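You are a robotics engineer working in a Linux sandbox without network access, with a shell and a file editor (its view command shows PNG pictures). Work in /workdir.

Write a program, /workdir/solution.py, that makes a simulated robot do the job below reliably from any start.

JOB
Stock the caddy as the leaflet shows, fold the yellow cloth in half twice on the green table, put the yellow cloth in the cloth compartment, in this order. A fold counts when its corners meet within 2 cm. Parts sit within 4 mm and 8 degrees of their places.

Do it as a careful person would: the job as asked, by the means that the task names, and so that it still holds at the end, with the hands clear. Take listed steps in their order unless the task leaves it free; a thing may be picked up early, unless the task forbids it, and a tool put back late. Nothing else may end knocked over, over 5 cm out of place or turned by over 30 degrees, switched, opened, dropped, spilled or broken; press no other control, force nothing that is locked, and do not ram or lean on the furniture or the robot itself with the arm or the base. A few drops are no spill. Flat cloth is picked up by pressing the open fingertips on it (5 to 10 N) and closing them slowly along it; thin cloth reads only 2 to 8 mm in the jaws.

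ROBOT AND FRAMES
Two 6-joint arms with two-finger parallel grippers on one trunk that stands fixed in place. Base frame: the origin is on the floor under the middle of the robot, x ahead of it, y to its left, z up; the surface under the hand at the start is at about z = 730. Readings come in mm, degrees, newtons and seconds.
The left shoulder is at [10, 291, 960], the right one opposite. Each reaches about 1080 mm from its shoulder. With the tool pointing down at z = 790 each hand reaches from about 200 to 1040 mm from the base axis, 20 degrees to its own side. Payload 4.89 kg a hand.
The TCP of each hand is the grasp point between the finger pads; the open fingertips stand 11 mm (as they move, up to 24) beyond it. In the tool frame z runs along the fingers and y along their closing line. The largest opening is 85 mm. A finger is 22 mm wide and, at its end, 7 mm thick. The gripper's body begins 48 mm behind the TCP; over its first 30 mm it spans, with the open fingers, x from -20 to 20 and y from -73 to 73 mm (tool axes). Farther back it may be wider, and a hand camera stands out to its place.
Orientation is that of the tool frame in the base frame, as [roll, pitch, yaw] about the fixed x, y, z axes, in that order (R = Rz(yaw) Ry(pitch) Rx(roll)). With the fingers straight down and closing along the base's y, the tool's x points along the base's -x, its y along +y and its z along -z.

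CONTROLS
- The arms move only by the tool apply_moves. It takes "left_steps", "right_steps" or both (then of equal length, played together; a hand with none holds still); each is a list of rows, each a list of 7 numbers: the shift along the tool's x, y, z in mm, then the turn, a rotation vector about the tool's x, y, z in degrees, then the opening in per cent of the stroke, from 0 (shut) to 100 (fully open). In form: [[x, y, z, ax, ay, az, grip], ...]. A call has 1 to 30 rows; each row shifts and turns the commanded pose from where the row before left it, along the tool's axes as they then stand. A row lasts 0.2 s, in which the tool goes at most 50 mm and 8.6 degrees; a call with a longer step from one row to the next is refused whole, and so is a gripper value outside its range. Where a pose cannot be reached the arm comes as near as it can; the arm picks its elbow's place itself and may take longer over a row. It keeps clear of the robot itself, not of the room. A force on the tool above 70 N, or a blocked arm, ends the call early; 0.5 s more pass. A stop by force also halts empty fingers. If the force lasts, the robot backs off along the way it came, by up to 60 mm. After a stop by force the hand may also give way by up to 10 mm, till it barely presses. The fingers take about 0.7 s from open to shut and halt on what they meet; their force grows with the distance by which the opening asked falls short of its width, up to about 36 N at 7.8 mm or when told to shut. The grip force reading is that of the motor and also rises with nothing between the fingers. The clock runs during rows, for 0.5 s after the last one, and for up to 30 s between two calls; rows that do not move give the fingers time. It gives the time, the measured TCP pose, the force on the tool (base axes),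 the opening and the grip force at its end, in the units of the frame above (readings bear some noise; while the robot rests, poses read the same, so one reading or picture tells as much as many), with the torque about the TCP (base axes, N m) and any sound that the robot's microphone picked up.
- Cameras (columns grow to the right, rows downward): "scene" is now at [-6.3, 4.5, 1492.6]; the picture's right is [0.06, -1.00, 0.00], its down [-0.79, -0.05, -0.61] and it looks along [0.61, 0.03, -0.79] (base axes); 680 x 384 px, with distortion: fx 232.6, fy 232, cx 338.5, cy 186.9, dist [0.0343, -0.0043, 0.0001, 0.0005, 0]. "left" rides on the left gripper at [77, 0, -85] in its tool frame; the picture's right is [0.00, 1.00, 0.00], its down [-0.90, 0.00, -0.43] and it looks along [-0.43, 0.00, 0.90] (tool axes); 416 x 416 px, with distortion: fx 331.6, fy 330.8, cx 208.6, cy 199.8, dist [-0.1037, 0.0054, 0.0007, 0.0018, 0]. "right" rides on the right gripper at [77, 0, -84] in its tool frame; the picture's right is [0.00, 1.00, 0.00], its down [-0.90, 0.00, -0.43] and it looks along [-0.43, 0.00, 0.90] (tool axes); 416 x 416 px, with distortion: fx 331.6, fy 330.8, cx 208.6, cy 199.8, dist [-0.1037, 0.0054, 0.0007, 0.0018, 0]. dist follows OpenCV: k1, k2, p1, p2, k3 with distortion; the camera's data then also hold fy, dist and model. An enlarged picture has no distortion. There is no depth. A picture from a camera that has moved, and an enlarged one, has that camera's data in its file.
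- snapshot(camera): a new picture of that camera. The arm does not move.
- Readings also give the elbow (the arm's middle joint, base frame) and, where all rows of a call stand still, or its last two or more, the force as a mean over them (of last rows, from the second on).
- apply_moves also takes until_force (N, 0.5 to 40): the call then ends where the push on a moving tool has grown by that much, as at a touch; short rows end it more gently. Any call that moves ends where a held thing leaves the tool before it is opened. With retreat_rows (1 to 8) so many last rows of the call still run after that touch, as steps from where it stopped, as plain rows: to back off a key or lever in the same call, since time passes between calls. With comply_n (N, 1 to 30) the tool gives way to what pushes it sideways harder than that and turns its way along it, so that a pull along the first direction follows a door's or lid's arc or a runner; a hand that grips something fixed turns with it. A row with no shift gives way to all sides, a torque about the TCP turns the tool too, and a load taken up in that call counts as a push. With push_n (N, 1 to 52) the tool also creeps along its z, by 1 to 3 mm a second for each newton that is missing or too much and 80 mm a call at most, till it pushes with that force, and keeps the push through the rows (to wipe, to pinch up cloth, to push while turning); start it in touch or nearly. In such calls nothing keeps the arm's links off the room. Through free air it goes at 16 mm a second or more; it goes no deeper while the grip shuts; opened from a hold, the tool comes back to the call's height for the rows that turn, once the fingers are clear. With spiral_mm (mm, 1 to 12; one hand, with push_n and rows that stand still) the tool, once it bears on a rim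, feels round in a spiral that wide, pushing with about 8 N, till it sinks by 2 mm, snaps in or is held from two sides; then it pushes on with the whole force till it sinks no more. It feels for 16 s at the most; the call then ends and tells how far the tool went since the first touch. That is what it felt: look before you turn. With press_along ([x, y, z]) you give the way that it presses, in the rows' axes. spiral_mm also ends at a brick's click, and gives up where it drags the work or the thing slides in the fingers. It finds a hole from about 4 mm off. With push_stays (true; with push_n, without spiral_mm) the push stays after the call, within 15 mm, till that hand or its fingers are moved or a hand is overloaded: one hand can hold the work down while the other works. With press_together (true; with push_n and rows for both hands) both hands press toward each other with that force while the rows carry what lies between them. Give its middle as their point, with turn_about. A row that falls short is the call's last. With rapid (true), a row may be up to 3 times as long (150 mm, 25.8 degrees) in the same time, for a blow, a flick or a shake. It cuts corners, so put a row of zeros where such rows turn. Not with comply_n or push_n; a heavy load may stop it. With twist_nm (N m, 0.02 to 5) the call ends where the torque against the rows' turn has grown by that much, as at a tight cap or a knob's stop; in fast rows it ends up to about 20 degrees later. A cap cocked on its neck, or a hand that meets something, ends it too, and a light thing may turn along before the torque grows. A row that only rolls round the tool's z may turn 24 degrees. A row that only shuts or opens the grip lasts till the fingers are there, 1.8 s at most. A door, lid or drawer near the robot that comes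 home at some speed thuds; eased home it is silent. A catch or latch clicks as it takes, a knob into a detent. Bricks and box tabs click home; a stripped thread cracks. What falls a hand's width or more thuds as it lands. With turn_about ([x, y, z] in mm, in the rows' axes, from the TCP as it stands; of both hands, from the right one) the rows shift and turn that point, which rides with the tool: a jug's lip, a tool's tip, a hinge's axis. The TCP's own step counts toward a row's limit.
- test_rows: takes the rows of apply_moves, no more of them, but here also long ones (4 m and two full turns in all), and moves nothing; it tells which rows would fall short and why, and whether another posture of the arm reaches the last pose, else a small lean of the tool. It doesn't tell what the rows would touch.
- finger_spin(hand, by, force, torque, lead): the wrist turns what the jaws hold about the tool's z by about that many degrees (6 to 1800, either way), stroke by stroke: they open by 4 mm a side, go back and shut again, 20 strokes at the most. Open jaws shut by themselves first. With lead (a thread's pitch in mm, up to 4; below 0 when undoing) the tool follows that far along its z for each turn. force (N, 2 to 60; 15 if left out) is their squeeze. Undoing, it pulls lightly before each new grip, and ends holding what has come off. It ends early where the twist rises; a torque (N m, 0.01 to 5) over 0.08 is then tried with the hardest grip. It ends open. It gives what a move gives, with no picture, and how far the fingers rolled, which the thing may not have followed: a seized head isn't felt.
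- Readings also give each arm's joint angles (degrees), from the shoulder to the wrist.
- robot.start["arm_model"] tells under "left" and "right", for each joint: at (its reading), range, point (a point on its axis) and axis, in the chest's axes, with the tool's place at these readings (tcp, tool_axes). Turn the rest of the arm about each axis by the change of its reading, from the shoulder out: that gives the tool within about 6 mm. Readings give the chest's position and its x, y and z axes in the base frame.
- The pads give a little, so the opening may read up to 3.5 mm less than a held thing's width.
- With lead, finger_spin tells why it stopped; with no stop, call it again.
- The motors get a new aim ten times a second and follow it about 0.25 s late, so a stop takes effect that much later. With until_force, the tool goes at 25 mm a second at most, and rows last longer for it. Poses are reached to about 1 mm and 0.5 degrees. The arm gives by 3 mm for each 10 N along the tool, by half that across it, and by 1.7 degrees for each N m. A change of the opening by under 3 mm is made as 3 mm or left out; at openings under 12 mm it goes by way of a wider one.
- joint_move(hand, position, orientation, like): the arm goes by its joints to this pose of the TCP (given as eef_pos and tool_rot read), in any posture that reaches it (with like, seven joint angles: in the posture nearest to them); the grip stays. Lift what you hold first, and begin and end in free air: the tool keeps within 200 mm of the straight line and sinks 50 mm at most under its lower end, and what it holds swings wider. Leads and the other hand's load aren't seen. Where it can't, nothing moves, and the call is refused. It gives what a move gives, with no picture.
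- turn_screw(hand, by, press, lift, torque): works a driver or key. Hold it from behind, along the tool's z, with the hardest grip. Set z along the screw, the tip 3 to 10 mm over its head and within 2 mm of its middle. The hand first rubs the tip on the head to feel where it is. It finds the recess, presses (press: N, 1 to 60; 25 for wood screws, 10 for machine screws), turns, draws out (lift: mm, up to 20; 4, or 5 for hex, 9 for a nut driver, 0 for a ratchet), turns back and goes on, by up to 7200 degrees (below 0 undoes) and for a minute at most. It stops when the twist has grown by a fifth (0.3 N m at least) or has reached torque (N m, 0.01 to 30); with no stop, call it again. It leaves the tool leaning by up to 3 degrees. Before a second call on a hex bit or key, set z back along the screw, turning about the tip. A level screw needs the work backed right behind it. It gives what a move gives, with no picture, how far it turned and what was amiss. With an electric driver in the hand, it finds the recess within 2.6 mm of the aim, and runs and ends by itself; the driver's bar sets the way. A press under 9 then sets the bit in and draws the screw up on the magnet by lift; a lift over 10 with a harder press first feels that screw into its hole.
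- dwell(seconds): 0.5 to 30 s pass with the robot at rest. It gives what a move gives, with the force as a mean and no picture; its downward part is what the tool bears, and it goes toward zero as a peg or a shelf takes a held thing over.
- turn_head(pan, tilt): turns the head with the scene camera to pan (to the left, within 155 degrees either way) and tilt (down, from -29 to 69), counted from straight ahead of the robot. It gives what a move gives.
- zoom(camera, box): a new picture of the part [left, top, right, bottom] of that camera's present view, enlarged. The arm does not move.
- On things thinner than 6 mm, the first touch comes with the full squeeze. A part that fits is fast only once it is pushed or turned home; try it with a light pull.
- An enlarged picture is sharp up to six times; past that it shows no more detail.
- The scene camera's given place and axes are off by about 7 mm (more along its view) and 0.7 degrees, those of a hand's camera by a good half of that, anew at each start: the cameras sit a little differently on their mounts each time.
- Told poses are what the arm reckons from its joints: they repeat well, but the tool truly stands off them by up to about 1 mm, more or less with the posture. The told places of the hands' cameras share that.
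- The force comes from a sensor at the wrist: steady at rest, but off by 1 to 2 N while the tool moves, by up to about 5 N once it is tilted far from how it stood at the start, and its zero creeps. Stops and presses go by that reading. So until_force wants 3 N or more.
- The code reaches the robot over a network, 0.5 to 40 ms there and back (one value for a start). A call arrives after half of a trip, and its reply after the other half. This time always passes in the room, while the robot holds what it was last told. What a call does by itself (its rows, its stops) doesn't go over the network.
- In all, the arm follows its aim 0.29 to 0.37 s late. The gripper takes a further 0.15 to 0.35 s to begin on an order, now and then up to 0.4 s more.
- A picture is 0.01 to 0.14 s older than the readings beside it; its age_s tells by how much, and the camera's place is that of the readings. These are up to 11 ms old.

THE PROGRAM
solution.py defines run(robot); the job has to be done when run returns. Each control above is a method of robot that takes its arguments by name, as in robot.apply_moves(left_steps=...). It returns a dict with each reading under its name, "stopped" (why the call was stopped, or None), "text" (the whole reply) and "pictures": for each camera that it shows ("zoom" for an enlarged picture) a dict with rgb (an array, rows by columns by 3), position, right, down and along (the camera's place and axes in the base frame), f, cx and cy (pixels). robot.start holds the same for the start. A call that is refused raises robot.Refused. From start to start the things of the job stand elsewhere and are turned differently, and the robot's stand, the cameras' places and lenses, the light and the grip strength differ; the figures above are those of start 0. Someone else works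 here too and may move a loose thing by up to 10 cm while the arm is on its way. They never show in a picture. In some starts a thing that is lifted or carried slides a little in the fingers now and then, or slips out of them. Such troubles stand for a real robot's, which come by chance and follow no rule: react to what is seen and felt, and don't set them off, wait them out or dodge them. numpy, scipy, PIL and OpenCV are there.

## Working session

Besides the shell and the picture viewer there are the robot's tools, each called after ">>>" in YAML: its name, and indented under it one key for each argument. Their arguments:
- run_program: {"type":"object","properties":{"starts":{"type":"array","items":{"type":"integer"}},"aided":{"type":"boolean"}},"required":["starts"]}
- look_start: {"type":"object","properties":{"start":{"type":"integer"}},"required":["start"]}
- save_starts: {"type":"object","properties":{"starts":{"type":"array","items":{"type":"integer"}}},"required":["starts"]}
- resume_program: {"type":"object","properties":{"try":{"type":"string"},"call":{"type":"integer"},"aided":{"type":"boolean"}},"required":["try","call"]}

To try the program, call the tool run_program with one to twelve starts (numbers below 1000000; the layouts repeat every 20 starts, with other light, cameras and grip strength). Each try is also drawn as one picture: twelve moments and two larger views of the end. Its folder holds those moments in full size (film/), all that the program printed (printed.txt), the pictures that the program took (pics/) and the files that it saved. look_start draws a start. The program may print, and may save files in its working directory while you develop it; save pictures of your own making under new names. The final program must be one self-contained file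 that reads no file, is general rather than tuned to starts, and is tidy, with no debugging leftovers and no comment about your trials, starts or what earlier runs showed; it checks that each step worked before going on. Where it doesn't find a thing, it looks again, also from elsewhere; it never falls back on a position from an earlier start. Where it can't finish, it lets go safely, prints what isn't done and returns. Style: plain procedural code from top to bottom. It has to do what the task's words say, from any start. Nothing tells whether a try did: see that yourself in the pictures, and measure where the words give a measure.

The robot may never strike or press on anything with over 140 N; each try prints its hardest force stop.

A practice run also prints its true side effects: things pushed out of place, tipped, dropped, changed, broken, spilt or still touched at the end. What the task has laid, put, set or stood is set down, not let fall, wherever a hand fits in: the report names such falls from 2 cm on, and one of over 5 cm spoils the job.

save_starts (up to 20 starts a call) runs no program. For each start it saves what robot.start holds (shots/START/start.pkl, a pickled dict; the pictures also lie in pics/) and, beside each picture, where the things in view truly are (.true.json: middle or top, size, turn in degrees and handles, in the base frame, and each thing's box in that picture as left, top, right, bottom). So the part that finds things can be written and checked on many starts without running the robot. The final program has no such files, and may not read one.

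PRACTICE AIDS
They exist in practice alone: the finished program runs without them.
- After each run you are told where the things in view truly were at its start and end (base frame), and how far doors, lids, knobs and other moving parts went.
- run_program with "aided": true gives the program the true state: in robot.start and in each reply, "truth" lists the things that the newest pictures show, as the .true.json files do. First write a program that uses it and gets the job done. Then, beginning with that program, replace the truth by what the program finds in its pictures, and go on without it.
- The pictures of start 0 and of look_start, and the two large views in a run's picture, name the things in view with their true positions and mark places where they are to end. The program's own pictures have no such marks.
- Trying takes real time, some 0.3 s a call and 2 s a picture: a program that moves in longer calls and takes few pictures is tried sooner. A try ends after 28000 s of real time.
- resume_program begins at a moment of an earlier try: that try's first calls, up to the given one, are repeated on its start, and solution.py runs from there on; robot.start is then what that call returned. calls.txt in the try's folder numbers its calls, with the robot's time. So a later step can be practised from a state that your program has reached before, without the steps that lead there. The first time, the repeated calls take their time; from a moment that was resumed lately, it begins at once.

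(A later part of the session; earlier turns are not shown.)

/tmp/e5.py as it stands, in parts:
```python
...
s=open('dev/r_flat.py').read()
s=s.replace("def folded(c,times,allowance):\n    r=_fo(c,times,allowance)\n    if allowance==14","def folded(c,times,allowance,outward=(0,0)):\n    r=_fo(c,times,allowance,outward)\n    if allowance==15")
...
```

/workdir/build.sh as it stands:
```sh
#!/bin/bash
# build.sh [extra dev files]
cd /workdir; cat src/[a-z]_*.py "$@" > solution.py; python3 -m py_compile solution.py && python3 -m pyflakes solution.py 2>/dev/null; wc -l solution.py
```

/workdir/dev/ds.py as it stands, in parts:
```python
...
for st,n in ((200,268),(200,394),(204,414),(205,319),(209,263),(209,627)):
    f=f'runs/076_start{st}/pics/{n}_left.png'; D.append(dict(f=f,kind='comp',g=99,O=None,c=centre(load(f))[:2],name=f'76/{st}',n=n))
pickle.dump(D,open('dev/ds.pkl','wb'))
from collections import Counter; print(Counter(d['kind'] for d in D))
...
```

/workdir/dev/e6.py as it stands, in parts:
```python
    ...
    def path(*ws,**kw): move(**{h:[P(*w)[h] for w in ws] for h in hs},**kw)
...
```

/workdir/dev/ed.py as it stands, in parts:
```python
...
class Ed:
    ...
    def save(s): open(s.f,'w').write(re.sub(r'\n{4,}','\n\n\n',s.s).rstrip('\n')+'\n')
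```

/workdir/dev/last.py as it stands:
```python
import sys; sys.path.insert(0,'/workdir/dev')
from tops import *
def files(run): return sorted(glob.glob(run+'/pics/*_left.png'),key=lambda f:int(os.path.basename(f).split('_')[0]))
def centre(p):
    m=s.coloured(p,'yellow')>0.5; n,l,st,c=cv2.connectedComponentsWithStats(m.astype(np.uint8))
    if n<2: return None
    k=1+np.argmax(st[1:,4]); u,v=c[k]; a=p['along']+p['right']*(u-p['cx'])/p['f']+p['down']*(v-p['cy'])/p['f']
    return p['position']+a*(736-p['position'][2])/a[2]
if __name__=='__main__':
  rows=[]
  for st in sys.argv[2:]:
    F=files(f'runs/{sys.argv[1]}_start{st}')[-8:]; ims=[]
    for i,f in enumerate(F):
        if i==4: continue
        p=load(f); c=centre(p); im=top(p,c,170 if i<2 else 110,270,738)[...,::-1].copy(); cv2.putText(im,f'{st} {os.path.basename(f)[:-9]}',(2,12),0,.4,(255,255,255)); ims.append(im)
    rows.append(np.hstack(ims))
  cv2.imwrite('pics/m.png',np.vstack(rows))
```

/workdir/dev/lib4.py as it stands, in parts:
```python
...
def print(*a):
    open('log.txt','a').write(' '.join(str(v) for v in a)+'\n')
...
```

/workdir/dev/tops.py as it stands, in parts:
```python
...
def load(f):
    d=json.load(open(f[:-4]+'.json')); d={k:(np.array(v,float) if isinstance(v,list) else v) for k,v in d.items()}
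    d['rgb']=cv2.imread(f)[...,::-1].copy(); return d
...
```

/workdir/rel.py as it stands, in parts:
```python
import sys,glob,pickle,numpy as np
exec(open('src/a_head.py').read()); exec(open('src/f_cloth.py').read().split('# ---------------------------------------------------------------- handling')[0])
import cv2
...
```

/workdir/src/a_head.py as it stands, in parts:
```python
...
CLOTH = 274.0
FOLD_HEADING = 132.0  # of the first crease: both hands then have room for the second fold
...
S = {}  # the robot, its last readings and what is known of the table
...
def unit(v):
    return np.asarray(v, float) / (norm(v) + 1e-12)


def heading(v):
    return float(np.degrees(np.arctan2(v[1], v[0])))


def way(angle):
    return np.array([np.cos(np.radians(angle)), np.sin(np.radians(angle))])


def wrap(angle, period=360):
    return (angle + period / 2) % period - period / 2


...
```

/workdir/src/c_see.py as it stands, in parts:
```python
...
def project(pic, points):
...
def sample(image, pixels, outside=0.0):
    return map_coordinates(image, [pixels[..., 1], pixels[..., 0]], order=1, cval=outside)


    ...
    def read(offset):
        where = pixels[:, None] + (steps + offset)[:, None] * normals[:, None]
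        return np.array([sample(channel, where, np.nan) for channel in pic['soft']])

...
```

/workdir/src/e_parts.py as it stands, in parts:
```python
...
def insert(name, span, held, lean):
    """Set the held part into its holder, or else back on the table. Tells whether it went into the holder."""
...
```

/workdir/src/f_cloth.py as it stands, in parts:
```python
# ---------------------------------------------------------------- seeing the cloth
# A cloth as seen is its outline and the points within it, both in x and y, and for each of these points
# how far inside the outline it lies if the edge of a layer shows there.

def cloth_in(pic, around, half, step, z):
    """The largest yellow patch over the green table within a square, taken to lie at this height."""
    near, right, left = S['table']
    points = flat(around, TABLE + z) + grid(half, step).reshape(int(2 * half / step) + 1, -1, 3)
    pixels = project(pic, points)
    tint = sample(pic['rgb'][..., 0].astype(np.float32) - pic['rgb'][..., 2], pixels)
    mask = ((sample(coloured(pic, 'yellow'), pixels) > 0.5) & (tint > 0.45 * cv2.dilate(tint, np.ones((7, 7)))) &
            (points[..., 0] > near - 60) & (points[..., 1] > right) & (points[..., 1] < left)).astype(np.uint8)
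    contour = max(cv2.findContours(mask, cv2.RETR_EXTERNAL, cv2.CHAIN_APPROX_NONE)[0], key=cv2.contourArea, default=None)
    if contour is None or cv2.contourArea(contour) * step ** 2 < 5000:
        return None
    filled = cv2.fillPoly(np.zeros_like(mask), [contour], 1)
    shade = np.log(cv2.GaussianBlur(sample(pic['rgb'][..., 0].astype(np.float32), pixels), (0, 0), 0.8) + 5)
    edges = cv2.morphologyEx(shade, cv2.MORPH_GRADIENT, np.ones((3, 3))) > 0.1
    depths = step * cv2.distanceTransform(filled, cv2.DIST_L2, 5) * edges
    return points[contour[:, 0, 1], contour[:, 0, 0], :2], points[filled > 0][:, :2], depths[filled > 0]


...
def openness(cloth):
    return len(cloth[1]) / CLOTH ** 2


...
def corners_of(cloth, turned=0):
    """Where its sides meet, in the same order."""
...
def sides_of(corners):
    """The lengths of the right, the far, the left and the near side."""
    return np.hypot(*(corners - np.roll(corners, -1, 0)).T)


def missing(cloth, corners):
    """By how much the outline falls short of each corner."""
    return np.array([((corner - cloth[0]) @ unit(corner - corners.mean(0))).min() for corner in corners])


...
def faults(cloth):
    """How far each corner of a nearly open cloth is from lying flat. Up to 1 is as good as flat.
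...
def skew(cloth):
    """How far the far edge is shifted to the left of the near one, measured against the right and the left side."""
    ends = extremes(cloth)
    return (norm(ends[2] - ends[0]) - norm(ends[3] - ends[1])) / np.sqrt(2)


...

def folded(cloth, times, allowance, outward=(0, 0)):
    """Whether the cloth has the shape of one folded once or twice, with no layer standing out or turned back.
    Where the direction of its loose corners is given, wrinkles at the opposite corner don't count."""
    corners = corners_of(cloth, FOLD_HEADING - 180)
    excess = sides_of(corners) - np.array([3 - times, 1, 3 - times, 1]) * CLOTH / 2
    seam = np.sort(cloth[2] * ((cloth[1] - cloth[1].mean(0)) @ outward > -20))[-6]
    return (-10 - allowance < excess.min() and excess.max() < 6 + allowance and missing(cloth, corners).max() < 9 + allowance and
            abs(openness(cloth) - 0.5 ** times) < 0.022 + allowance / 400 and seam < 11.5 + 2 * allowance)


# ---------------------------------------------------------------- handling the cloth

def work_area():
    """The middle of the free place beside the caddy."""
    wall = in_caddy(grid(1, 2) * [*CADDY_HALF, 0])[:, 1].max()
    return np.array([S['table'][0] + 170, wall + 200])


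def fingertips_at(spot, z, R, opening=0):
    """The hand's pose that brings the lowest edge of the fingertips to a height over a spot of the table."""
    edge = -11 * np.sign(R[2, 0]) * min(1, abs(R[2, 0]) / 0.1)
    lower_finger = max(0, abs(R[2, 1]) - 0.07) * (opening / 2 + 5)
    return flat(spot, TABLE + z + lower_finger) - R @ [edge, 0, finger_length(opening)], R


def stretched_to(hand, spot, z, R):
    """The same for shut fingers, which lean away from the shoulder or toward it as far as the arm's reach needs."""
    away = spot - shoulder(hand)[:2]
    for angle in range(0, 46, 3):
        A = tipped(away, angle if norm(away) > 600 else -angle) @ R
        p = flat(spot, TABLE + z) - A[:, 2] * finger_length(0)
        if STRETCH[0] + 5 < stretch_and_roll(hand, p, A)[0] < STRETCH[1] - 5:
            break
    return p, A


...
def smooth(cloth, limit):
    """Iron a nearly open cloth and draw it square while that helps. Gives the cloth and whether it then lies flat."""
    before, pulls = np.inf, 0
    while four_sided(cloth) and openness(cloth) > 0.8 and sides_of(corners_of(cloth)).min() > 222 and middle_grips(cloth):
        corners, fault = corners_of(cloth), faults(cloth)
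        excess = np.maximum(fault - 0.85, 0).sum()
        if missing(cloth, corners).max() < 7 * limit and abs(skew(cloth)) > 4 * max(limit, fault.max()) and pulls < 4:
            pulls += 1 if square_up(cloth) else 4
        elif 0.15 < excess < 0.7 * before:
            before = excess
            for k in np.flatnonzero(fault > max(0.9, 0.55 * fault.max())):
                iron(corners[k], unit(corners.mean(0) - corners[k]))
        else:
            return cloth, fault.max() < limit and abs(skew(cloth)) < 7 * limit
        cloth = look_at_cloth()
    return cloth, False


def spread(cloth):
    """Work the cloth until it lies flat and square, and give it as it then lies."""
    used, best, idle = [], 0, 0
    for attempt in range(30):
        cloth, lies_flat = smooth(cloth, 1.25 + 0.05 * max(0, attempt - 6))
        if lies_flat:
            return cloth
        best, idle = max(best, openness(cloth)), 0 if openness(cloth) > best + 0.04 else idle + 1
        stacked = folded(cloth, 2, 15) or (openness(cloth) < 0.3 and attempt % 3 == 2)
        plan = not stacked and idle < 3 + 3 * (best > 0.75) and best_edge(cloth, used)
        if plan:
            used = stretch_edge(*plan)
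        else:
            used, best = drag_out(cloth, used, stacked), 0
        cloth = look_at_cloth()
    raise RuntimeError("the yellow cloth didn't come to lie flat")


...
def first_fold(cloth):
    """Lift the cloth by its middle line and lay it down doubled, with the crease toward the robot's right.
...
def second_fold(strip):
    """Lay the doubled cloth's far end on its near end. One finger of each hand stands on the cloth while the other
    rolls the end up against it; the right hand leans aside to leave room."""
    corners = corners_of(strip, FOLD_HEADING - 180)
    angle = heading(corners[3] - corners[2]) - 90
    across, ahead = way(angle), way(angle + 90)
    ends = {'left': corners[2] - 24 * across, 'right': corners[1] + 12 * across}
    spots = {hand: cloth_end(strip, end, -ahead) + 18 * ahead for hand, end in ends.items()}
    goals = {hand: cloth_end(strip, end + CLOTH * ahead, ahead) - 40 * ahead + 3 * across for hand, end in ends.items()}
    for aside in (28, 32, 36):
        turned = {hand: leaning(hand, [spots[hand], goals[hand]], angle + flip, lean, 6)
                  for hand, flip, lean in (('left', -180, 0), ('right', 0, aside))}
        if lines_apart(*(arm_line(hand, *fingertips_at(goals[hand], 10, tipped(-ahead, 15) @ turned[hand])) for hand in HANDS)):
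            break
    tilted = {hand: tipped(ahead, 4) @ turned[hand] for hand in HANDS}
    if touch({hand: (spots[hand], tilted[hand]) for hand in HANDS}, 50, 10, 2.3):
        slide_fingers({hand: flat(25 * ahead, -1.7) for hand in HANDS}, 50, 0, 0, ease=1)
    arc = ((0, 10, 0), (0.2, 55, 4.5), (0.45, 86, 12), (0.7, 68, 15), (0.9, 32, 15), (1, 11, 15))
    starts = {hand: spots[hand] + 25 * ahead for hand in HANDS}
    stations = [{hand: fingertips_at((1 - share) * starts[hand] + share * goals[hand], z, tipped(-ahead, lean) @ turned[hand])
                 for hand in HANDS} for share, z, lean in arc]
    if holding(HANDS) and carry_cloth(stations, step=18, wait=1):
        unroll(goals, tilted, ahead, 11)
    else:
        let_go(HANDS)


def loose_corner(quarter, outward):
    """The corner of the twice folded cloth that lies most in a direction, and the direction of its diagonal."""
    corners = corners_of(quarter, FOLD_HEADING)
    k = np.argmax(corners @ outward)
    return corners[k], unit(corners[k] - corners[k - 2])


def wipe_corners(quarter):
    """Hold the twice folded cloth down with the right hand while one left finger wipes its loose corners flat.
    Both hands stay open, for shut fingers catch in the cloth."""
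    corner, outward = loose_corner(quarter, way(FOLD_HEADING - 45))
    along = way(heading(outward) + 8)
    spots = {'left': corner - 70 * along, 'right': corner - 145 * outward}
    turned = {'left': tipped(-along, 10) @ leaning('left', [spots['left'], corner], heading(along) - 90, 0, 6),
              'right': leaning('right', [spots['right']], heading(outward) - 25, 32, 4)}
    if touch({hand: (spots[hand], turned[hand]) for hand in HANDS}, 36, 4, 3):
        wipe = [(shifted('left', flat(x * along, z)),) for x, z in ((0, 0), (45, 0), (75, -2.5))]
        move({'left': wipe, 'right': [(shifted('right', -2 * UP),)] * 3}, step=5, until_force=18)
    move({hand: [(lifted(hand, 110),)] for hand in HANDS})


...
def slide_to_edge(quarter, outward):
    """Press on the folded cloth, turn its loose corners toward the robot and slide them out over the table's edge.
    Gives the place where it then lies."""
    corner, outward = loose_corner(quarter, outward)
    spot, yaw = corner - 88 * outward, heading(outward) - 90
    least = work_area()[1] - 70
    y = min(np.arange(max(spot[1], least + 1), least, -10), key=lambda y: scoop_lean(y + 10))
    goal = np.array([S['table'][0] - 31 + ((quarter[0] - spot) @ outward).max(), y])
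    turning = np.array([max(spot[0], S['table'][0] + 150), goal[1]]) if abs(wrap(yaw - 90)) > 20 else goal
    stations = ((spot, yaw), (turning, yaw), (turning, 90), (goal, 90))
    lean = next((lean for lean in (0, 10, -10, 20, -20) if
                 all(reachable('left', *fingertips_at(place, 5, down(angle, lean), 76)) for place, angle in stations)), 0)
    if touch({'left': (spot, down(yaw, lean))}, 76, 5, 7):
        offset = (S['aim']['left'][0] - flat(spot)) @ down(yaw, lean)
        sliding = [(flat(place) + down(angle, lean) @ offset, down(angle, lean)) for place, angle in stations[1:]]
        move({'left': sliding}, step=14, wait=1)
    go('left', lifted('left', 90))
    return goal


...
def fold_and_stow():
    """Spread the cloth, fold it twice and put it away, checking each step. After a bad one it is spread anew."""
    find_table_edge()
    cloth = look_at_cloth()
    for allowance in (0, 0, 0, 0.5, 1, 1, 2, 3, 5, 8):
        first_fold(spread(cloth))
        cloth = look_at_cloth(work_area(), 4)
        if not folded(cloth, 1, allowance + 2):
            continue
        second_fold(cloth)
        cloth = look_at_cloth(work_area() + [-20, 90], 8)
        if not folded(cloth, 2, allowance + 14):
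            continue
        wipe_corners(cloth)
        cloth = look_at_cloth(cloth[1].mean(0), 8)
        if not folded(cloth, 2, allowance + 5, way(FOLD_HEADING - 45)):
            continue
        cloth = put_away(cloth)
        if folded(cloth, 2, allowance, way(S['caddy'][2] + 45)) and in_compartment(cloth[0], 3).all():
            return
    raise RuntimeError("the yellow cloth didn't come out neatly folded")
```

```bash
cd /workdir; cat > dev/feat.py <<'E'
import sys,pickle; sys.path.insert(0,'/workdir/dev')
from last import *
D=pickle.load(open('dev/ds.pkl','rb')); s.S['table']=(200,-900,900)
for st,n,kind in((204,505,'table'),(204,514,'table'),(204,527,'edge'),(209,917,'table'),(209,930,'edge')):
    f=f'runs/076_start{st}/pics/{n}_left.png'; D.append(dict(f=f,kind=kind,g=37,O=None,c=centre(load(f))[:2],name=f'76/{st}',n=n))
def crease(p,cl,out,z):
    corner,o=s.loose_corner(cl,out); best=(0,0)
    red=cv2.GaussianBlur(p['rgb'][...,0].astype(np.float32),(0,0),0.5)
    for a in (-20,-10,0,10,20):
        for r in range(11,30):
            side=s.way(s.heading(o)+90+a); nrm=s.way(s.heading(o)+a)
            line=corner-r*o+np.outer(np.linspace(-.6,.6,15)*(r-4),side)
            v=[np.log(s.sample(red,s.project(p,np.insert(line+k*nrm,2,730+z,axis=1)))+5) for k in(-1.5,1.5)]
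            d=v[0]-v[1]; q=max(np.percentile(d,25),-np.percentile(d,75))
            best=max(best,(q,r))
    return best
R=[]
for d in D:
    for close in ((0,1) if d['kind']=='comp' else (0,)):
        f=d['f']
        if close: F=files(os.path.dirname(os.path.dirname(f))); f=F[F.index(f)-1]
        p=load(f); z=14 if d['kind']=='comp' else 8; cl=s.cloth_in(p,d['c'],170,1,z)
        if not cl or not .2<s.openness(cl)<.31: continue
        out=s.way({'comp':45,'table':87,'edge':180}[d['kind']])
        d['cr',close]=crease(p,cl,out,z); d['seam',close]=np.sort(cl[2]*((cl[1]-cl[1].mean(0))@out>-20))[-6]; d['ok',close]=s.folded(cl,2,0,out)
for d in sorted((d for d in D if d['kind']=='comp'),key=lambda d:d['g']):
    print(d['name'],'g%.0f'%d['g'],*['| cr %3.0f @%d seam %2.0f %s'%(d['cr',c][0]*1000,d['cr',c][1],d['seam',c],'ok' if d['ok',c] else '--') for c in(0,1) if ('cr',c) in d])
for kind in('table','edge'):
    print(kind,' '.join('g%.0f:%.0f'%(d['g'],d['cr',0][0]*1000)+('*' if d['name']=='76/204' else '') for d in sorted(D,key=lambda d:d['g']) if d['kind']==kind and ('cr',0) in d and d['seam',0]<22))
print('offsets')
from collections import defaultdict
G=defaultdict(list)
for d in D:
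    if d['O'] is not None and d['name'][:2] in('69','71','72','73','74','76'):
        O=d['O'][np.argsort(d['O'][:,2])]; a=s.way({'comp':90,'table':132,'edge':225}[d['kind']]); b=s.way({'comp':0,'table':42,'edge':135}[d['kind']])
        v=O[2:,:2].mean(0)-O[:2,:2].mean(0); G[d['name']].append('%s%d,%d'%(d['kind'][0],v@a,v@b))
for k,v in G.items(): print(k,*v)
E
python3 dev/feat.py
```

```text
69/94 g8 | cr   5 @12 seam 10 ok | cr   7 @29 seam 10 ok
71/119 g9 | cr   3 @11 seam  5 ok | cr   6 @12 seam  5 ok
76/200 g10 | cr  18 @11 seam  9 ok | cr  11 @11 seam 10 ok
76/208 g12 | cr  15 @24 seam  9 ok | cr  18 @21 seam  9 ok
72/135 g12 | cr  20 @11 seam  8 ok | cr  10 @11 seam  7 ok
69/82 g12 | cr  22 @11 seam  7 ok | cr   7 @15 seam  7 ok
73/156 g13 | cr 176 @11 seam 11 ok | cr 161 @11 seam 10 ok
72/124 g13 | cr   6 @11 seam 15 -- | cr   8 @24 seam 15 --
73/148 g14 | cr   8 @22 seam  8 -- | cr  11 @12 seam  8 --
73/143 g14 | cr 144 @11 seam  8 ok | cr 151 @11 seam  8 ok
76/210 g15 | cr  24 @11 seam 10 ok | cr  20 @11 seam 10 ok
69/80 g16 | cr  23 @11 seam 10 -- | cr  16 @23 seam 10 --
69/90 g16 | cr   9 @22 seam  6 ok | cr  12 @13 seam  6 --
76/211 g16 | cr  13 @15 seam  6 ok | cr   7 @24 seam  9 ok
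65/79 g16 | cr  62 @13 seam 16 -- | cr  49 @17 seam 15 --
69/85 g16 | cr  30 @23 seam 15 -- | cr  66 @11 seam 16 --
72/120 g16 | cr   1 @22 seam  8 ok | cr   4 @12 seam  8 --
76/203 g16 | cr  79 @11 seam 10 ok | cr  65 @12 seam 10 ok
72/129 g16 | cr   9 @25 seam  9 ok | cr   7 @11 seam  9 ok
65/69 g16 | cr  10 @11 seam  6 ok | cr   2 @17 seam  5 ok
76/205 g17 | cr  62 @13 seam 10 ok | cr  17 @13 seam 10 ok
73/151 g17 | cr  22 @12 seam  6 ok | cr   8 @12 seam  6 ok
76/201 g18 | cr  13 @12 seam  8 ok | cr  24 @11 seam  8 ok
71/109 g18 | cr 103 @11 seam 13 -- | cr 121 @11 seam 12 --
76/206 g19 | cr  32 @11 seam  7 ok | cr  19 @11 seam  8 ok
71/101 g20 | cr  42 @11 seam 15 -- | cr  50 @15 seam 14 --
76/202 g20 | cr 217 @13 seam  9 ok | cr 320 @13 seam 11 ok
65/70 g20 | cr  57 @13 seam 17 -- | cr  96 @14 seam 16 --
65/65 g20 | cr   8 @23 seam 10 ok | cr  18 @16 seam 10 ok
65/74 g21 | cr 253 @11 seam 14 -- | cr 178 @11 seam 14 --
69/95 g25 | cr  15 @11 seam  8 -- | cr   8 @22 seam  7 --
71/115 g27 | cr  38 @24 seam 29 -- | cr  30 @14 seam 29 --
71/112 g28 | cr  13 @13 seam 14 -- | cr  37 @13 seam 14 --
72/133 g33 | cr   9 @22 seam 31 -- | cr  15 @15 seam 31 --
76/209 g36 | cr  29 @11 seam 13 -- | cr   8 @20 seam 12 --
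73/150 g36 | cr   1 @25 seam 13 -- | cr   1 @14 seam 11 ok
65/62 g36 | cr  34 @12 seam 10 -- | cr  88 @11 seam  9 ok
76/204 g37 | cr  60 @21 seam 11 ok | cr  76 @20 seam 11 ok
65/77 g38 | cr 171 @14 seam 15 -- | cr 258 @15 seam 24 --
69/89 g38 | cr  42 @11 seam 15 -- | cr  50 @11 seam 14 --
71/118 g40 | cr   6 @16 seam 37 -- | cr   7 @17 seam 38 --
76/200 g99 | cr   9 @18 seam 17 -- | cr   9 @15 seam 17 --
76/200 g99 | cr  54 @15 seam 16 -- | cr  62 @15 seam 15 --
76/204 g99 | cr  28 @20 seam 14 -- | cr  42 @11 seam 13 --
76/205 g99 | cr  76 @12 seam 12 -- | cr  88 @12 seam 11 ok
76/209 g99 | cr   9 @24 seam 15 -- | cr  15 @18 seam 15 --
76/209 g99 | cr   4 @22 seam  4 -- | cr   6 @13 seam  4 --
table g9:70 g9:13 g9:11 g10:17 g11:19 g12:59 g12:17 g12:160 g12:107 g13:10 g13:91 g13:164 g13:23 g13:12 g14:19 g14:29 g14:20 g14:33 g14:17 g14:42 g14:17 g14:13 g15:18 g15:32 g16:151 g16:17 g16:39 g16:69 g16:9 g16:32 g16:16 g16:16 g16:102 g16:14 g17:18 g17:136 g17:171 g17:22 g18:30 g18:20 g18:101 g18:107 g18:14 g18:177 g18:27 g19:268 g19:59 g19:71 g19:27 g20:137 g20:24 g20:96 g20:32 g20:181 g21:24 g21:222 g21:19 g22:17 g22:133 g22:32 g22:100 g23:328 g23:145 g23:115 g23:151 g23:109 g24:139 g24:246 g25:84 g25:162 g25:105 g26:151 g26:54 g26:303 g27:7 g27:93 g28:12 g28:12 g29:80 g29:320 g30:157 g30:61 g31:21 g31:30 g31:19 g31:38 g32:66 g32:20 g32:34 g33:316 g33:35 g33:79 g33:51 g34:70 g35:123 g35:31 g37:157* g37:195* g37:18 g41:17 g41:121 g45:9 g46:51 g51:17
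edge g11:32 g12:44 g12:26 g12:11 g13:16 g14:16 g15:87 g17:32 g18:118 g18:28 g19:26 g19:45 g19:37 g20:41 g20:46 g20:23 g22:37 g22:42 g25:47 g25:94 g26:92 g28:111 g30:156 g34:22 g36:59 g37:85* g37:48
offsets
69/80 t-7,6 t-1,7 e-2,6 c-1,6
69/82 t0,1 t-1,-1 e1,1 c-1,-1
69/85 t8,3 t-9,1 e-8,1 c-6,2
69/88 t-7,0 t-5,1 e-3,3 e-1,6
69/89 t5,-13 t6,-13 e4,-12 c9,-20
69/90 t-3,6 t0,6 e-1,6 c0,7
69/94 t-10,-3 t-4,0 e-3,0 c-2,0
69/95 t0,-1 t10,0 e11,0 c16,2
71/101 t0,1 t1,2 e2,2 c6,3
71/103 t-5,-1 t-6,1
71/106 t-6,0 t-1,1 e-1,-1
71/109 t-2,-1 t-10,-5 t-11,2 t-6,3 e-7,2 c-5,2
71/111 t19,-5 t34,10
71/112 t-10,2 t-6,4 e-7,1 c-13,-3
71/115 t-4,-1 t-2,10 e-3,9 c-2,6
71/117 t-3,12 t0,15
71/118 t-5,-24 t2,-16 e3,-17 c4,-21
71/119 t-3,0 t-1,1 e-2,2 c-1,3
72/120 t-7,7 t3,10 e3,10 c5,7
72/121 t1,-3 t19,14 t-8,-1 t-3,1
72/122 t-1,-2
72/124 t-6,0 t1,1 e1,2 c2,4
72/125 t-1,1 t4,2
72/128 t-11,2
72/129 t-11,5 t1,1 e0,8 c0,7
72/131 t-14,2
72/133 t-6,4 t0,13 e0,13 c-1,13
72/135 t-6,1 t0,2 e0,2 e0,3 c0,3
72/137 t-13,-4
72/138 t18,-9
73/142 t15,0 t2,-4
73/143 t-14,4 t-5,2 e-7,2 c-6,2
73/148 t-8,0 t0,-3 e-1,-3 c0,0
73/150 t-2,8 t4,3 e6,4 c10,3
73/151 t-6,5 t0,4 e0,4 c1,5
73/152 t-12,-1
73/154 t-5,2
73/156 t-13,4 t-5,4 e-5,3 c-5,2
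73/157 t20,20 t31,19
74/161 t-10,3 t-4,3 t-5,1
74/164 t-17,5 t-10,13 t-8,11 t-9,13 t-7,8
74/165 t-4,8 t5,10 t4,10 t4,10 t4,10 t4,9
74/166 t-31,-10 t15,4 t21,1 t22,1
74/172 t-10,7 t0,-7 t-1,-7 t-2,-8 t-2,-8 t-2,-7
74/176 t-11,0 t-7,2 t-10,3 t-9,2
76/200 c-4,6
76/201 c7,0
76/202 c10,0
76/203 c-5,0
76/204 c1,-7
76/205 c-6,5
76/206 c-5,5
76/208 c-3,4
76/209 c9,12
76/210 c-6,3
76/211 c0,11
```

```bash
cd /workdir; sed -i 's/for r in range(11,30)/for r in range(17,31)/; s/for close in ((0,1) if d\[.kind.\]==.comp. else (0,))/for close in (0,)/' dev/feat.py; python3 - <<'E'
p='dev/feat.py'; t=open(p).read()
t=t[:t.index("print('offsets')")]
t=t.replace("d['ok',close]=s.folded(cl,2,0,out)","d['ok',close]=s.folded(cl,2,0,out); C=s.corners_of(cl,0); d['x']=(s.sides_of(C).round().astype(int),s.missing(cl,C).round().astype(int),round(s.openness(cl),3))")
t=t.replace("for c in(0,1) if ('cr',c) in d])","for c in(0,1) if ('cr',c) in d],*d['x'])")
open(p,'w').write(t)
E
python3 dev/feat.py &
cat > dev/fl.py <<'E'
import sys; sys.path.insert(0,'/workdir/dev')
from last import *
s.S['table']=(200,-900,900)
for st in sys.argv[1:]:
    o=st+': '
    for f in files(f'runs/076_start{st}'):
        n=int(os.path.basename(f).split('_')[0])
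        if n<150: continue
        p=load(f); c=centre(p)
        if c is None or p['position'][2]<1120: continue
        cl=s.cloth_in(p,c[:2],250,1,2)
        if not cl: continue
        op=s.openness(cl); C=s.corners_of(cl,-48)
        if op>.85: o+='f%.1f/%.0f '%(s.faults(cl).max(),s.skew(cl))
        elif .44<op<.56 and s.sides_of(C).max()>255 and abs(s.wrap(s.heading(C[1]-C[0])-132,90))<8 and abs(s.sides_of(C)[1]-137)<20:
            cl=s.cloth_in(p,c[:2],250,1,4); C=s.corners_of(cl,-48)
            o+='\n   F1 %d %s m%s s%.0f o%.3f %s\n   '%(n,s.sides_of(C).round().astype(int),s.missing(cl,C).round().astype(int),np.sort(cl[2])[-6],s.openness(cl),s.folded(cl,1,2))
        else: o+='.'
    print(o)
E
python3 dev/fl.py 200 201 202 203 204 205 206 207 208 209 210 211 > /tmp/fl.txt; wait; cat /tmp/fl.txt
```

```text
69/94 g8 | cr   3 @30 seam 10 ok [135 133 136 136] [3 1 1 2] 0.248
71/119 g9 | cr   2 @22 seam  5 ok [135 135 140 136] [5 2 2 3] 0.251
76/200 g10 | cr   5 @24 seam  9 ok [133 130 137 130] [2 0 6 1] 0.237
76/208 g12 | cr  15 @24 seam  9 ok [137 134 134 134] [3 1 2 2] 0.245
72/135 g12 | cr   5 @28 seam  8 ok [133 138 133 131] [3 3 2 0] 0.241
69/82 g12 | cr   1 @24 seam  7 ok [136 138 132 134] [3 5 3 3] 0.245
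73/156 g13 | cr  10 @23 seam 11 ok [137 139 137 134] [4 1 4 2] 0.252
72/124 g13 | cr   2 @21 seam 15 -- [135 131 129 128] [ 5  0 -2  0] 0.233
73/148 g14 | cr   8 @22 seam  8 -- [136 137 129 126] [5 4 2 0] 0.235
73/143 g14 | cr   9 @17 seam  8 ok [132 135 132 129] [5 2 4 1] 0.235
76/210 g15 | cr   1 @17 seam 10 ok [141 134 134 135] [5 1 2 2] 0.25
69/80 g16 | cr   7 @29 seam 10 -- [136 142 140 138] [4 6 1 9] 0.258
69/90 g16 | cr   9 @22 seam  6 ok [137 140 142 135] [4 1 2 4] 0.259
76/211 g16 | cr   9 @18 seam  6 ok [134 132 135 133] [4 1 4 6] 0.239
65/79 g16 | cr  23 @20 seam 16 -- [136 137 135 135] [4 4 5 6] 0.247
69/85 g16 | cr  30 @23 seam 15 -- [138 145 132 129] [ 5 10  2  3] 0.246
72/120 g16 | cr   1 @22 seam  8 ok [128 132 136 128] [4 1 1 6] 0.231
76/203 g16 | cr  13 @17 seam 10 ok [133 135 140 133] [1 1 6 3] 0.245
72/129 g16 | cr   9 @25 seam  9 ok [133 137 133 132] [7 3 2 1] 0.241
65/69 g16 | cr   6 @25 seam  6 ok [140 137 133 130] [ 4 -1  5  2] 0.246
76/205 g17 | cr   4 @17 seam 10 ok [137 136 132 133] [4 2 4 4] 0.243
73/151 g17 | cr  16 @19 seam  6 ok [133 134 135 130] [1 3 3 2] 0.239
76/201 g18 | cr   7 @25 seam  8 ok [137 141 135 137] [5 4 1 5] 0.254
71/109 g18 | cr  39 @17 seam 13 -- [140 146 143 130] [7 3 7 2] 0.261
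76/206 g19 | cr  14 @27 seam  7 ok [139 134 140 136] [5 2 3 5] 0.253
71/101 g20 | cr  32 @18 seam 15 -- [135 150 134 128] [4 4 8 1] 0.249
76/202 g20 | cr  50 @17 seam  9 ok [136 138 139 134] [ 5 -2  8  2] 0.249
65/70 g20 | cr  21 @25 seam 17 -- [135 140 148 141] [ 6 -2  5  5] 0.266
65/65 g20 | cr   8 @23 seam 10 ok [133 136 139 136] [3 1 4 7] 0.248
65/74 g21 | cr  33 @17 seam 14 -- [139 143 134 132] [ 3  2 11  8] 0.25
69/95 g25 | cr   7 @23 seam  8 -- [136 147 134 138] [3 4 3 3] 0.257
71/115 g27 | cr  38 @24 seam 29 -- [135 137 133 134] [4 2 4 4] 0.243
71/112 g28 | cr  11 @20 seam 14 -- [139 136 139 137] [5 3 3 3] 0.254
72/133 g33 | cr   9 @22 seam 31 -- [135 136 136 137] [5 2 1 2] 0.249
76/209 g36 | cr   7 @22 seam 13 -- [135 136 141 134] [5 7 5 2] 0.249
73/150 g36 | cr   1 @25 seam 13 -- [136 137 138 135] [ 4 -3  2  4] 0.251
65/62 g36 | cr   8 @22 seam 10 -- [133 136 143 134] [2 1 6 5] 0.25
76/204 g37 | cr  60 @21 seam 11 ok [138 131 135 138] [ 4  1 -1  5] 0.247
65/77 g38 | cr  58 @17 seam 15 -- [136 142 128 130] [ 7  5 12  4] 0.236
69/89 g38 | cr   6 @20 seam 15 -- [133 133 136 131] [6 2 3 6] 0.238
71/118 g40 | cr   6 @17 seam 37 -- [142 134 136 134] [5 6 0 4] 0.249
76/200 g99 | cr   9 @18 seam 17 -- [139 134 132 137] [3 0 3 3] 0.247
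76/200 g99 | cr  21 @17 seam 16 -- [135 147 135 129] [7 1 8 3] 0.247
76/204 g99 | cr  28 @20 seam 14 -- [134 132 136 133] [2 3 1 3] 0.241
76/205 g99 | cr   5 @19 seam 12 -- [136 139 136 135] [4 0 5 4] 0.249
76/209 g99 | cr  12 @30 seam 15 -- [135 135 137 135] [4 0 5 2] 0.247
76/209 g99 | cr   4 @22 seam  4 -- [136 144 130 134] [10  4  2  2] 0.248
table g9:6 g9:13 g9:7 g10:17 g11:13 g12:43 g12:17 g12:11 g12:8 g13:10 g13:20 g13:7 g13:19 g13:11 g14:19 g14:4 g14:4 g14:17 g14:15 g14:42 g14:12 g14:7 g15:18 g15:32 g16:151 g16:17 g16:11 g16:42 g16:9 g16:12 g16:16 g16:16 g16:13 g16:14 g17:13 g17:10 g17:15 g17:22 g18:12 g18:20 g18:30 g18:16 g18:14 g18:12 g18:23 g19:18 g19:24 g19:11 g19:27 g20:54 g20:18 g20:96 g20:28 g20:181 g21:9 g21:31 g21:19 g22:15 g22:133 g22:16 g22:16 g23:27 g23:145 g23:115 g23:10 g23:18 g24:39 g24:29 g25:0 g25:19 g25:88 g26:7 g26:54 g26:42 g27:6 g27:62 g28:12 g28:12 g29:61 g29:192 g30:43 g30:43 g31:21 g31:16 g31:19 g31:38 g32:21 g32:20 g32:34 g33:316 g33:22 g33:14 g33:24 g34:26 g35:16 g35:10 g37:157* g37:195* g37:10 g41:17 g41:40 g45:9 g46:24 g51:17
edge g11:9 g12:44 g12:26 g12:11 g13:14 g14:16 g15:26 g17:13 g18:31 g18:23 g19:25 g19:30 g19:25 g20:33 g20:45 g20:6 g22:37 g22:42 g25:47 g25:18 g26:20 g28:24 g30:10 g34:11 g36:25 g37:85* g37:48
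200: ...f1.0/7 f0.9/3 
   F1 216 [272 133 271 134] m[ 2 -1  0 -1] s4 o0.487 True
   ......f6.0/19 f2.7/17 f1.8/7 f1.8/10 f1.1/4 
   F1 343 [267 134 274 132] m[-1  1  4 -2] s4 o0.484 True
   ................f2.5/-11 f1.6/-5 f1.6/-7 f1.8/-7 f1.8/-5 f1.8/-4 f2.3/-14 f1.6/-6 f1.5/-2 f1.7/-5 
   F1 629 [268 135 272 134] m[ 0 -2  1  1] s4 o0.488 True
   ....
201: ......f4.0/14 f1.9/21 f1.0/6 f0.8/0 
   F1 251 [273 133 278 139] m[ 1 -3  1 -1] s4 o0.503 True
   ....
202: ....f3.4/-22 f2.0/-20 f1.3/-10 f0.8/-4 
   F1 229 [275 137 278 137] m[ 1 -2  0 -1] s4 o0.510 True
   ....
203: ...f6.8/-47 f3.7/-19 f1.6/-9 f1.1/-3 f0.8/3 
   F1 232 [269 135 274 136] m[ 0 -1 -1  2] s4 o0.496 True
   ....
204: ...f1.9/-8 f1.4/-4 f0.7/1 
   F1 224 [268 134 272 135] m[0 1 0 2] s4 o0.487 True
   ......f3.6/15 f3.0/11 f1.7/-9 f1.6/-4 f1.3/-6 f1.0/-2 
   F1 361 [270 135 268 132] m[ 0  1 -2  0] s4 o0.483 True
   ......f1.7/-3 f1.6/-9 f1.2/-4 f1.1/-8 f0.9/-3 
   F1 494 [268 132 274 133] m[ 0  1 -3  3] s4 o0.482 True
   ....
205: ......f6.6/26 f2.5/-5 f1.1/-8 f0.9/-3 
   F1 262 [272 136 279 138] m[ 0  0 -2  2] s4 o0.507 True
   ......f0.6/-2 
   F1 369 [270 137 279 136] m[ 0 -1 -1  1] s8 o0.505 True
   ....
206: ...f2.1/-14 f0.8/-7 f0.5/-3 
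   F1 235 [273 136 277 139] m[0 0 1 3] s4 o0.506 True
   ....f0.8/-4 f0.7/-8 f0.7/-7 f0.8/-4 f0.7/-3 
   F1 323 [276 136 275 139] m[-1  2 -4  2] s4 o0.508 True
   ....
207: ......f1.0/-0 f0.9/0 f1.0/1 
   F1 252 [273 130 276 133] m[-2 -2 -1  0] s4 o0.487 True
   ..........f3.7/7 f3.9/-2 f3.1/-6 f2.6/0 f3.7/5 f3.9/3 f3.1/-8 f2.9/1 f1.6/9 f1.6/6 f2.0/-10 f1.8/-10 f2.0/-6 f3.9/-16 f1.4/5 f1.4/-5 f1.2/-6 
   F1 512 [270 121 281 144] m[ 1 -4  1  2] s10 o0.486 False
   .....f4.1/4 f2.8/4 f1.5/-6 f1.8/-3 f1.4/3 f1.2/1 
   F1 641 [269 127 281 129] m[ 2 -3  2  3] s13 o0.474 True
   ...........f2.7/5 f2.9/4 f3.1/-5 f2.7/-2 f2.5/4 f1.4/6 f1.7/5 f3.1/-8 f1.7/0 f1.7/-0 f1.7/-1 f1.7/-0 f2.1/-1 f2.6/3 f2.2/1 f2.2/1 f3.8/6 f2.9/3 f2.9/3 f2.0/1 f2.3/-5 .........f4.8/1 f5.6/-2 f4.3/2 f3.0/5 f3.1/6 f4.1/10 f2.6/5 f3.7/7 f2.9/-6 
208: .......f0.9/0 
   F1 239 [272 136 274 136] m[ 1 -1  1  2] s4 o0.500 True
   ....f2.7/-7 f2.5/-10 f2.5/-11 f2.4/-3 f2.2/-4 f1.4/-1 f1.0/-0 
   F1 336 [272 133 274 137] m[ 0 -1  2  3] s4 o0.496 True
   ....
209: ..f2.2/9 f0.9/0 
   F1 206 [275 133 274 134] m[ 1 -2 -1 -2] s6 o0.493 True
   .......f1.7/-2 f3.0/-15 f1.4/-6 f1.3/-6 f1.2/-3 f1.2/-3 f0.8/-11 f0.8/-10 f0.6/-5 f0.7/-5 
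   F1 370 [270 123 284 133] m[ 0 -4 -1  5] s17 o0.478 False
   ............f1.9/-7 f1.7/-3 f1.9/-3 f2.3/15 f2.0/4 f1.0/7 f1.0/2 f0.8/1 
   F1 576 [272 136 276 136] m[ 0  0  0 -1] s11 o0.501 True
   ..........f4.0/-15 f4.5/-17 f2.7/21 f1.3/8 f1.1/4 f1.0/7 f1.0/4 
   F1 779 [272 135 276 136] m[-1 -2  1 -1] s5 o0.500 True
   .....f4.4/9 f2.6/4 f2.9/4 f2.8/-11 f3.3/-5 f2.6/6 f0.9/-4 
   F1 898 [272 133 274 138] m[ 2 -2  0  1] s4 o0.495 True
   ....
210: ....f4.5/21 f2.5/11 f1.3/6 f1.0/2 f0.6/2 
   F1 250 [272 135 274 137] m[1 0 1 0] s4 o0.498 True
   ....
211: ...f1.1/-6 f1.2/-1 
   F1 217 [269 133 269 127] m[-1  0 -1  0] s8 o0.469 False
   ....
```

```bash
cd /workdir; python3 - <<'E'
import sys; sys.path.insert(0,'dev'); from ed import Ed
e=Ed()
e.rep("""# A cloth as seen is its outline and the points within it, both in x and y, and for each of these points
# how far inside the outline it lies if the edge of a layer shows there.""","""# A cloth as seen is its outline and the points within it, both in x and y, and for each of these points
# how far inside the outline it lies if the edge of a layer shows there, and the slope of its brightness.""")
e.rep("""    return points[contour[:, 0, 1], contour[:, 0, 0], :2], points[filled > 0][:, :2], depths[filled > 0]
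""","""    slopes = np.stack(np.gradient(shade, step), -1)
    return points[contour[:, 0, 1], contour[:, 0, 0], :2], points[filled > 0][:, :2], depths[filled > 0], slopes[filled > 0]
""")
e.sub('folded','''def folded(cloth, times, allowance, outward=(0, 0)):
    """Whether the cloth has the shape of one folded once or twice, with no layer standing out or turned back.
    Where the direction of its loose corners is given, the other corners matter less."""
    corners = corners_of(cloth, FOLD_HEADING - 180)
    excess = sides_of(corners) - np.array([3 - times, 1, 3 - times, 1]) * CLOTH / 2
    blunt = missing(cloth, corners) - 3 * (corners @ outward < (corners @ outward).max())
    seam = np.sort(cloth[2] * ((cloth[1] - cloth[1].mean(0)) @ outward > -20))[-6]
    return (-12 - allowance < excess.min() and excess.max() < 6 + allowance and blunt.max() < 9 + allowance and
            abs(openness(cloth) - 0.5 ** times) < 0.022 + allowance / 400 and seam < 11.5 + 2 * allowance)


def loose_corner(quarter, outward):
    """The corner of the twice folded cloth that lies most in a direction, and the direction of its diagonal."""
    corners = corners_of(quarter, FOLD_HEADING)
    k = np.argmax(corners @ outward)
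    return corners[k], unit(corners[k] - corners[k - 2])


def crease(quarter, outward):
    """How plainly a line runs across the loose corners, as it does where the top one is turned under."""
    corner, outward = loose_corner(quarter, outward)
    close = np.hypot(*(quarter[1] - corner).T) < 45
    contrast = 0
    for depth, angle in ((depth, heading(outward) + slant) for depth in range(18, 31) for slant in range(-20, 21, 10)):
        along, aside = ((quarter[1][close] - corner + depth * outward) @ way(angle + square) for square in (0, 90))
        slopes = quarter[3][close][(abs(along) < 0.8) & (abs(aside) < 0.6 * (depth - 4))] @ way(angle)
        if len(slopes) > 5:
            contrast = max(contrast, np.percentile(slopes, 25), -np.percentile(slopes, 75))
    return 1000 * contrast


def neat(quarter, allowance, outward):
    """Whether the cloth is folded twice, with its loose corners together in this direction."""
    return folded(quarter, 2, allowance, outward) and crease(quarter, outward) < 13 + 4 * allowance
''')
e.save()
p='src/f_cloth.py'; t=open(p).read()
a=t.rindex('def loose_corner'); b=t.index('def wipe_corners'); t=t[:a]+t[b:]
open(p,'w').write(t)
e=Ed()
e.rep("abs(skew(cloth)) < 7 * limit\n","abs(skew(cloth)) < 5 + 3 * limit\n")
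e.rep('''def spread(cloth):
    """Work the cloth until it lies flat and square, and give it as it then lies."""
    used, best, idle = [], 0, 0
    for attempt in range(30):
        cloth, lies_flat = smooth(cloth, 1.25 + 0.05 * max(0, attempt - 6))
        if lies_flat:
            return cloth
''','''def spread(cloth, allowance):
    """Work the cloth until it lies flat and square, and give it as it then lies. A small kink that outlasts
    several tries is put up with."""
    used, best, idle, near_misses = [], 0, 0, 0
    for attempt in range(30):
        cloth, lies_flat = smooth(cloth, 1.25 + 0.25 * max(0, near_misses + allowance - 2))
        if lies_flat:
            return cloth
        near_misses += openness(cloth) > 0.88
''')
e.rep("- 40 * ahead + 3 * across for","- 39 * ahead + across for")
e.rep('''    """Press on the folded cloth, turn its loose corners toward the robot and slide them out over the table's edge.
    Gives the place where it then lies."""''','''    """Press on the folded cloth, turn its loose corners toward the robot and slide them out over the table's edge.
    They first go far out and back, which combs out one that is tucked under. Gives the place where it then lies."""''')
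e.rep("""    stations = ((spot, yaw), (turning, yaw), (turning, 90), (goal, 90))
""","""    stations = [(spot, yaw), (turning, yaw), (turning, 90)] + [(goal + [x, 0], 90) for x in (-16, -16, -16, 28, 0)]
""")
e.rep("first_fold(spread(cloth))","first_fold(spread(cloth, allowance))")
e.rep("if not folded(cloth, 2, allowance + 5, way(FOLD_HEADING - 45)):","if not neat(cloth, allowance + 5, way(FOLD_HEADING - 45)):")
e.rep("if folded(cloth, 2, allowance, way(S['caddy'][2] + 45)) and","if neat(cloth, allowance, way(S['caddy'][2] + 45)) and")
e.save()
E
./build.sh; cat > dev/feat2.py <<'E'
import sys,pickle; sys.path.insert(0,'/workdir/dev')
from last import *
D=pickle.load(open('dev/ds.pkl','rb')); s.S['table']=(200,-900,900)
for st,n,kind in((204,505,'table'),(204,514,'table')):
    f=f'runs/076_start{st}/pics/{n}_left.png'; D.append(dict(f=f,kind=kind,g=37,O=None,c=centre(load(f))[:2],name=f'76/{st}',n=n))
for kind in('comp','table'):
  o=kind+': '
  for d in sorted(D,key=lambda d:d['g']):
    if d['kind']!=kind: continue
    cl=s.cloth_in(load(d['f']),d['c'],130,1,14 if kind=='comp' else 8); out=s.way(45 if kind=='comp' else 87)
    if cl and s.folded(cl,2,0 if kind=='comp' else 5,out): o+='g%.0f:%.0f%s '%(d['g'],s.crease(cl,out),'*'*(d['name']=='76/204'))
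  print(o)
E
python3 dev/feat2.py; grep -v "^  " runs/073_start150/log.txt | grep -E "^#(15[0-9]|16[0-6]) |NOTE table|FOLD" | cut -c1-150; grep -E "fit_mount|fit_caddy|table_bounds|find_leaflet" runs/073_start150/log.txt | head -12
```

```text
1876 solution.py
comp: g8:1 g9:1 g10:1 g12:5 g12:2 g12:0 g13:3 g14:2 g14:3 g15:0 g16:2 g16:3 g16:3 g16:1 g16:2 g16:3 g16:2 g17:1 g17:6 g18:3 g19:4 g20:7 g20:2 g37:22* 
table: g9:2 g9:4 g9:3 g10:4 g11:4 g12:5 g12:4 g12:2 g13:3 g13:4 g13:2 g13:4 g13:3 g14:1 g14:1 g14:2 g14:5 g14:16 g14:4 g14:1 g15:11 g16:51 g16:6 g16:4 g16:3 g16:4 g16:5 g16:3 g17:4 g17:6 g17:7 g18:4 g18:9 g18:5 g18:5 g18:5 g18:6 g19:5 g19:4 g19:3 g19:8 g20:10 g20:6 g20:29 g20:60 g21:3 g21:5 g22:5 g22:49 g22:5 g23:30 g23:38 g23:4 g23:2 g24:10 g25:0 g25:5 g26:23 g27:2 g27:15 g28:4 g28:4 g29:10 g29:23 g30:12 g31:2 g32:8 g33:110 g33:6 g33:8 g34:9 g35:4 g37:48* g37:65* g41:5 
NOTE table 506.6 500.6 508.6
FOLD 1 4 True 346.7 sides [274.4 135.7 274.0 136.4] miss [1.36 0.56 1.04 -2.0] 0.50 seam 12 gaps (253 30 268 16 272 250) 
FOLD 2 12 True 376.3 sides [135.5 137.8 139.2 136.9] miss [0.62 1.41 1.02 3.4] 0.25 seam 19 gaps (22 26 15 7 19 21) ((4 0 8) (0 -14 -9) (-9 10 -2) (4 
#150 391.1 appl wipe_corners:1681 (l [640.4 303.8 755.8] F [0.70 -9.0 7.5] w 0.00 gf 36) (r [640.4 153.2 757.8] F [-1.5 4.5 8.2] w 0.00 gf 34)
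#151 392.4 appl wipe_corners:1682 (l [639.7 306.1 840.6] F [-0.20 -0.40 -0.30] w 0.00 gf 36) (r [639.9 152.1 840.0] F [-1.20 1.30 -0.20] w 0.00 gf 34)
#152 397.1 appl look_down:1097 (l [669.6 195.2 1119.8] F [-0.10 0.30 -0.40] w 85.2 gf 0) (r [600.5 -132.1 992.0] F [-0.10 -0.70 -0.50] w 85.2 gf 0)
#153 None snap snapshot:331
FOLD 2 8 True 397.1 sides [138.6 136.6 131.4 133.9] miss [1.8 3.2 0.84 1.8] 0.24 seam 19 gaps (27 24 15 14 11 14) ((-5 8 7) (4 -14 -5) (-4 9 -4) (4 -2
#154 400.7 appl look_down:1097 (l [662.5 -190.2 961.9] F [-0.70 -0.20 -0.20] w 85.2 gf 0) (r [601.6 -518.1 993.7] F [0.40 0.20 -0.50] w 85.2 gf 0)
#155 None snap snapshot:331
#156 403.3 appl travel:318 (r [402.3 -638.1 1054.8] F [1.5 -0.50 -0.10] w 85.2 gf 0)
#157 407.8 appl touch:1313 (l [641.2 205.5 763.9] F [-0.30 0.00 0.30] w 76.5 gf 0)
#158 409.3 appl press:1279 (l [640.3 205.6 750.5] F [0.40 -0.30 0.80] w 76.5 gf 0)
#159 410.4 appl press:1279 (l [640.4 205.5 749.4] F [1.10 0.00 1.00] w 76.5 gf 0)
#160 411.5 appl press:1279 (l [640.4 205.6 747.9] F [0.70 0.10 0.80] w 76.5 gf 0)
#161 412.6 appl press:1279 (l [640.3 205.6 747.3] F [0.90 0.30 1.7] w 76.5 gf 1)
#162 413.7 appl press:1279 (l [640.4 205.6 746.8] F [0.80 -0.20 4.9] w 76.5 gf 1)
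#163 418.6 appl slide_to_edge:1729 (l [556.8 205.6 746.8] F [1.00 -0.20 3.3] w 76.5 gf 1)
#164 419.6 appl slide_to_edge:1730 (l [555.9 205.4 820.0] F [0.00 -0.10 -0.50] w 76.5 gf 0)
#165 424.1 appl look_down:1097 (l [623.3 204.4 1119.5] F [-0.60 0.20 -0.90] w 85.2 gf 0) (r [598.1 -638.0 994.8] F [0.00 0.10 0.10] w 85.2 gf 0)
#166 None snap snapshot:331
FOLD 2 12 True 424.1 sides [134.7 138.6 136.8 132.2] miss [3.0 0.91 2.9 0.48] 0.25 seam 23 gaps (33 29 15 13 14 21) ((-8 -4 10) (18 4 -9) (-10 -4 -4) 
FOLD 2 0 False 468.9 sides [134.1 136.0 136.0 136.7] miss [3.9 4.5 -2.6 1.9] 0.25 seam 14 gaps (36 36 12 11 9 26) ((1 10 7) (-8 -22 -7) (4 11 -1) (2 0
    fit_caddy -> ([692.3 -183.5 -0.13] 110)
    fit_mount -> ([-1.02 -0.01 2.8 -0.04 0.15 0.60] [704.4 -189.7 0.29] 601)
    fit_mount -> ([-1.9 -0.21 -5.2 -0.12 0.10 -0.41] [703.6 -190.1 -0.19] 616)
    fit_caddy -> ([692.3 -183.6 -0.13] 107)
    table_bounds -> (506.6 -582.1 537.9)
    find_leaflet -> (0.94 ([963.6 -264.1 730.0] 3.0))
    fit_caddy -> ([704.9 -190.2 0.27] 241)
    fit_caddy -> ([704.7 -189.9 0.31] 244)
```

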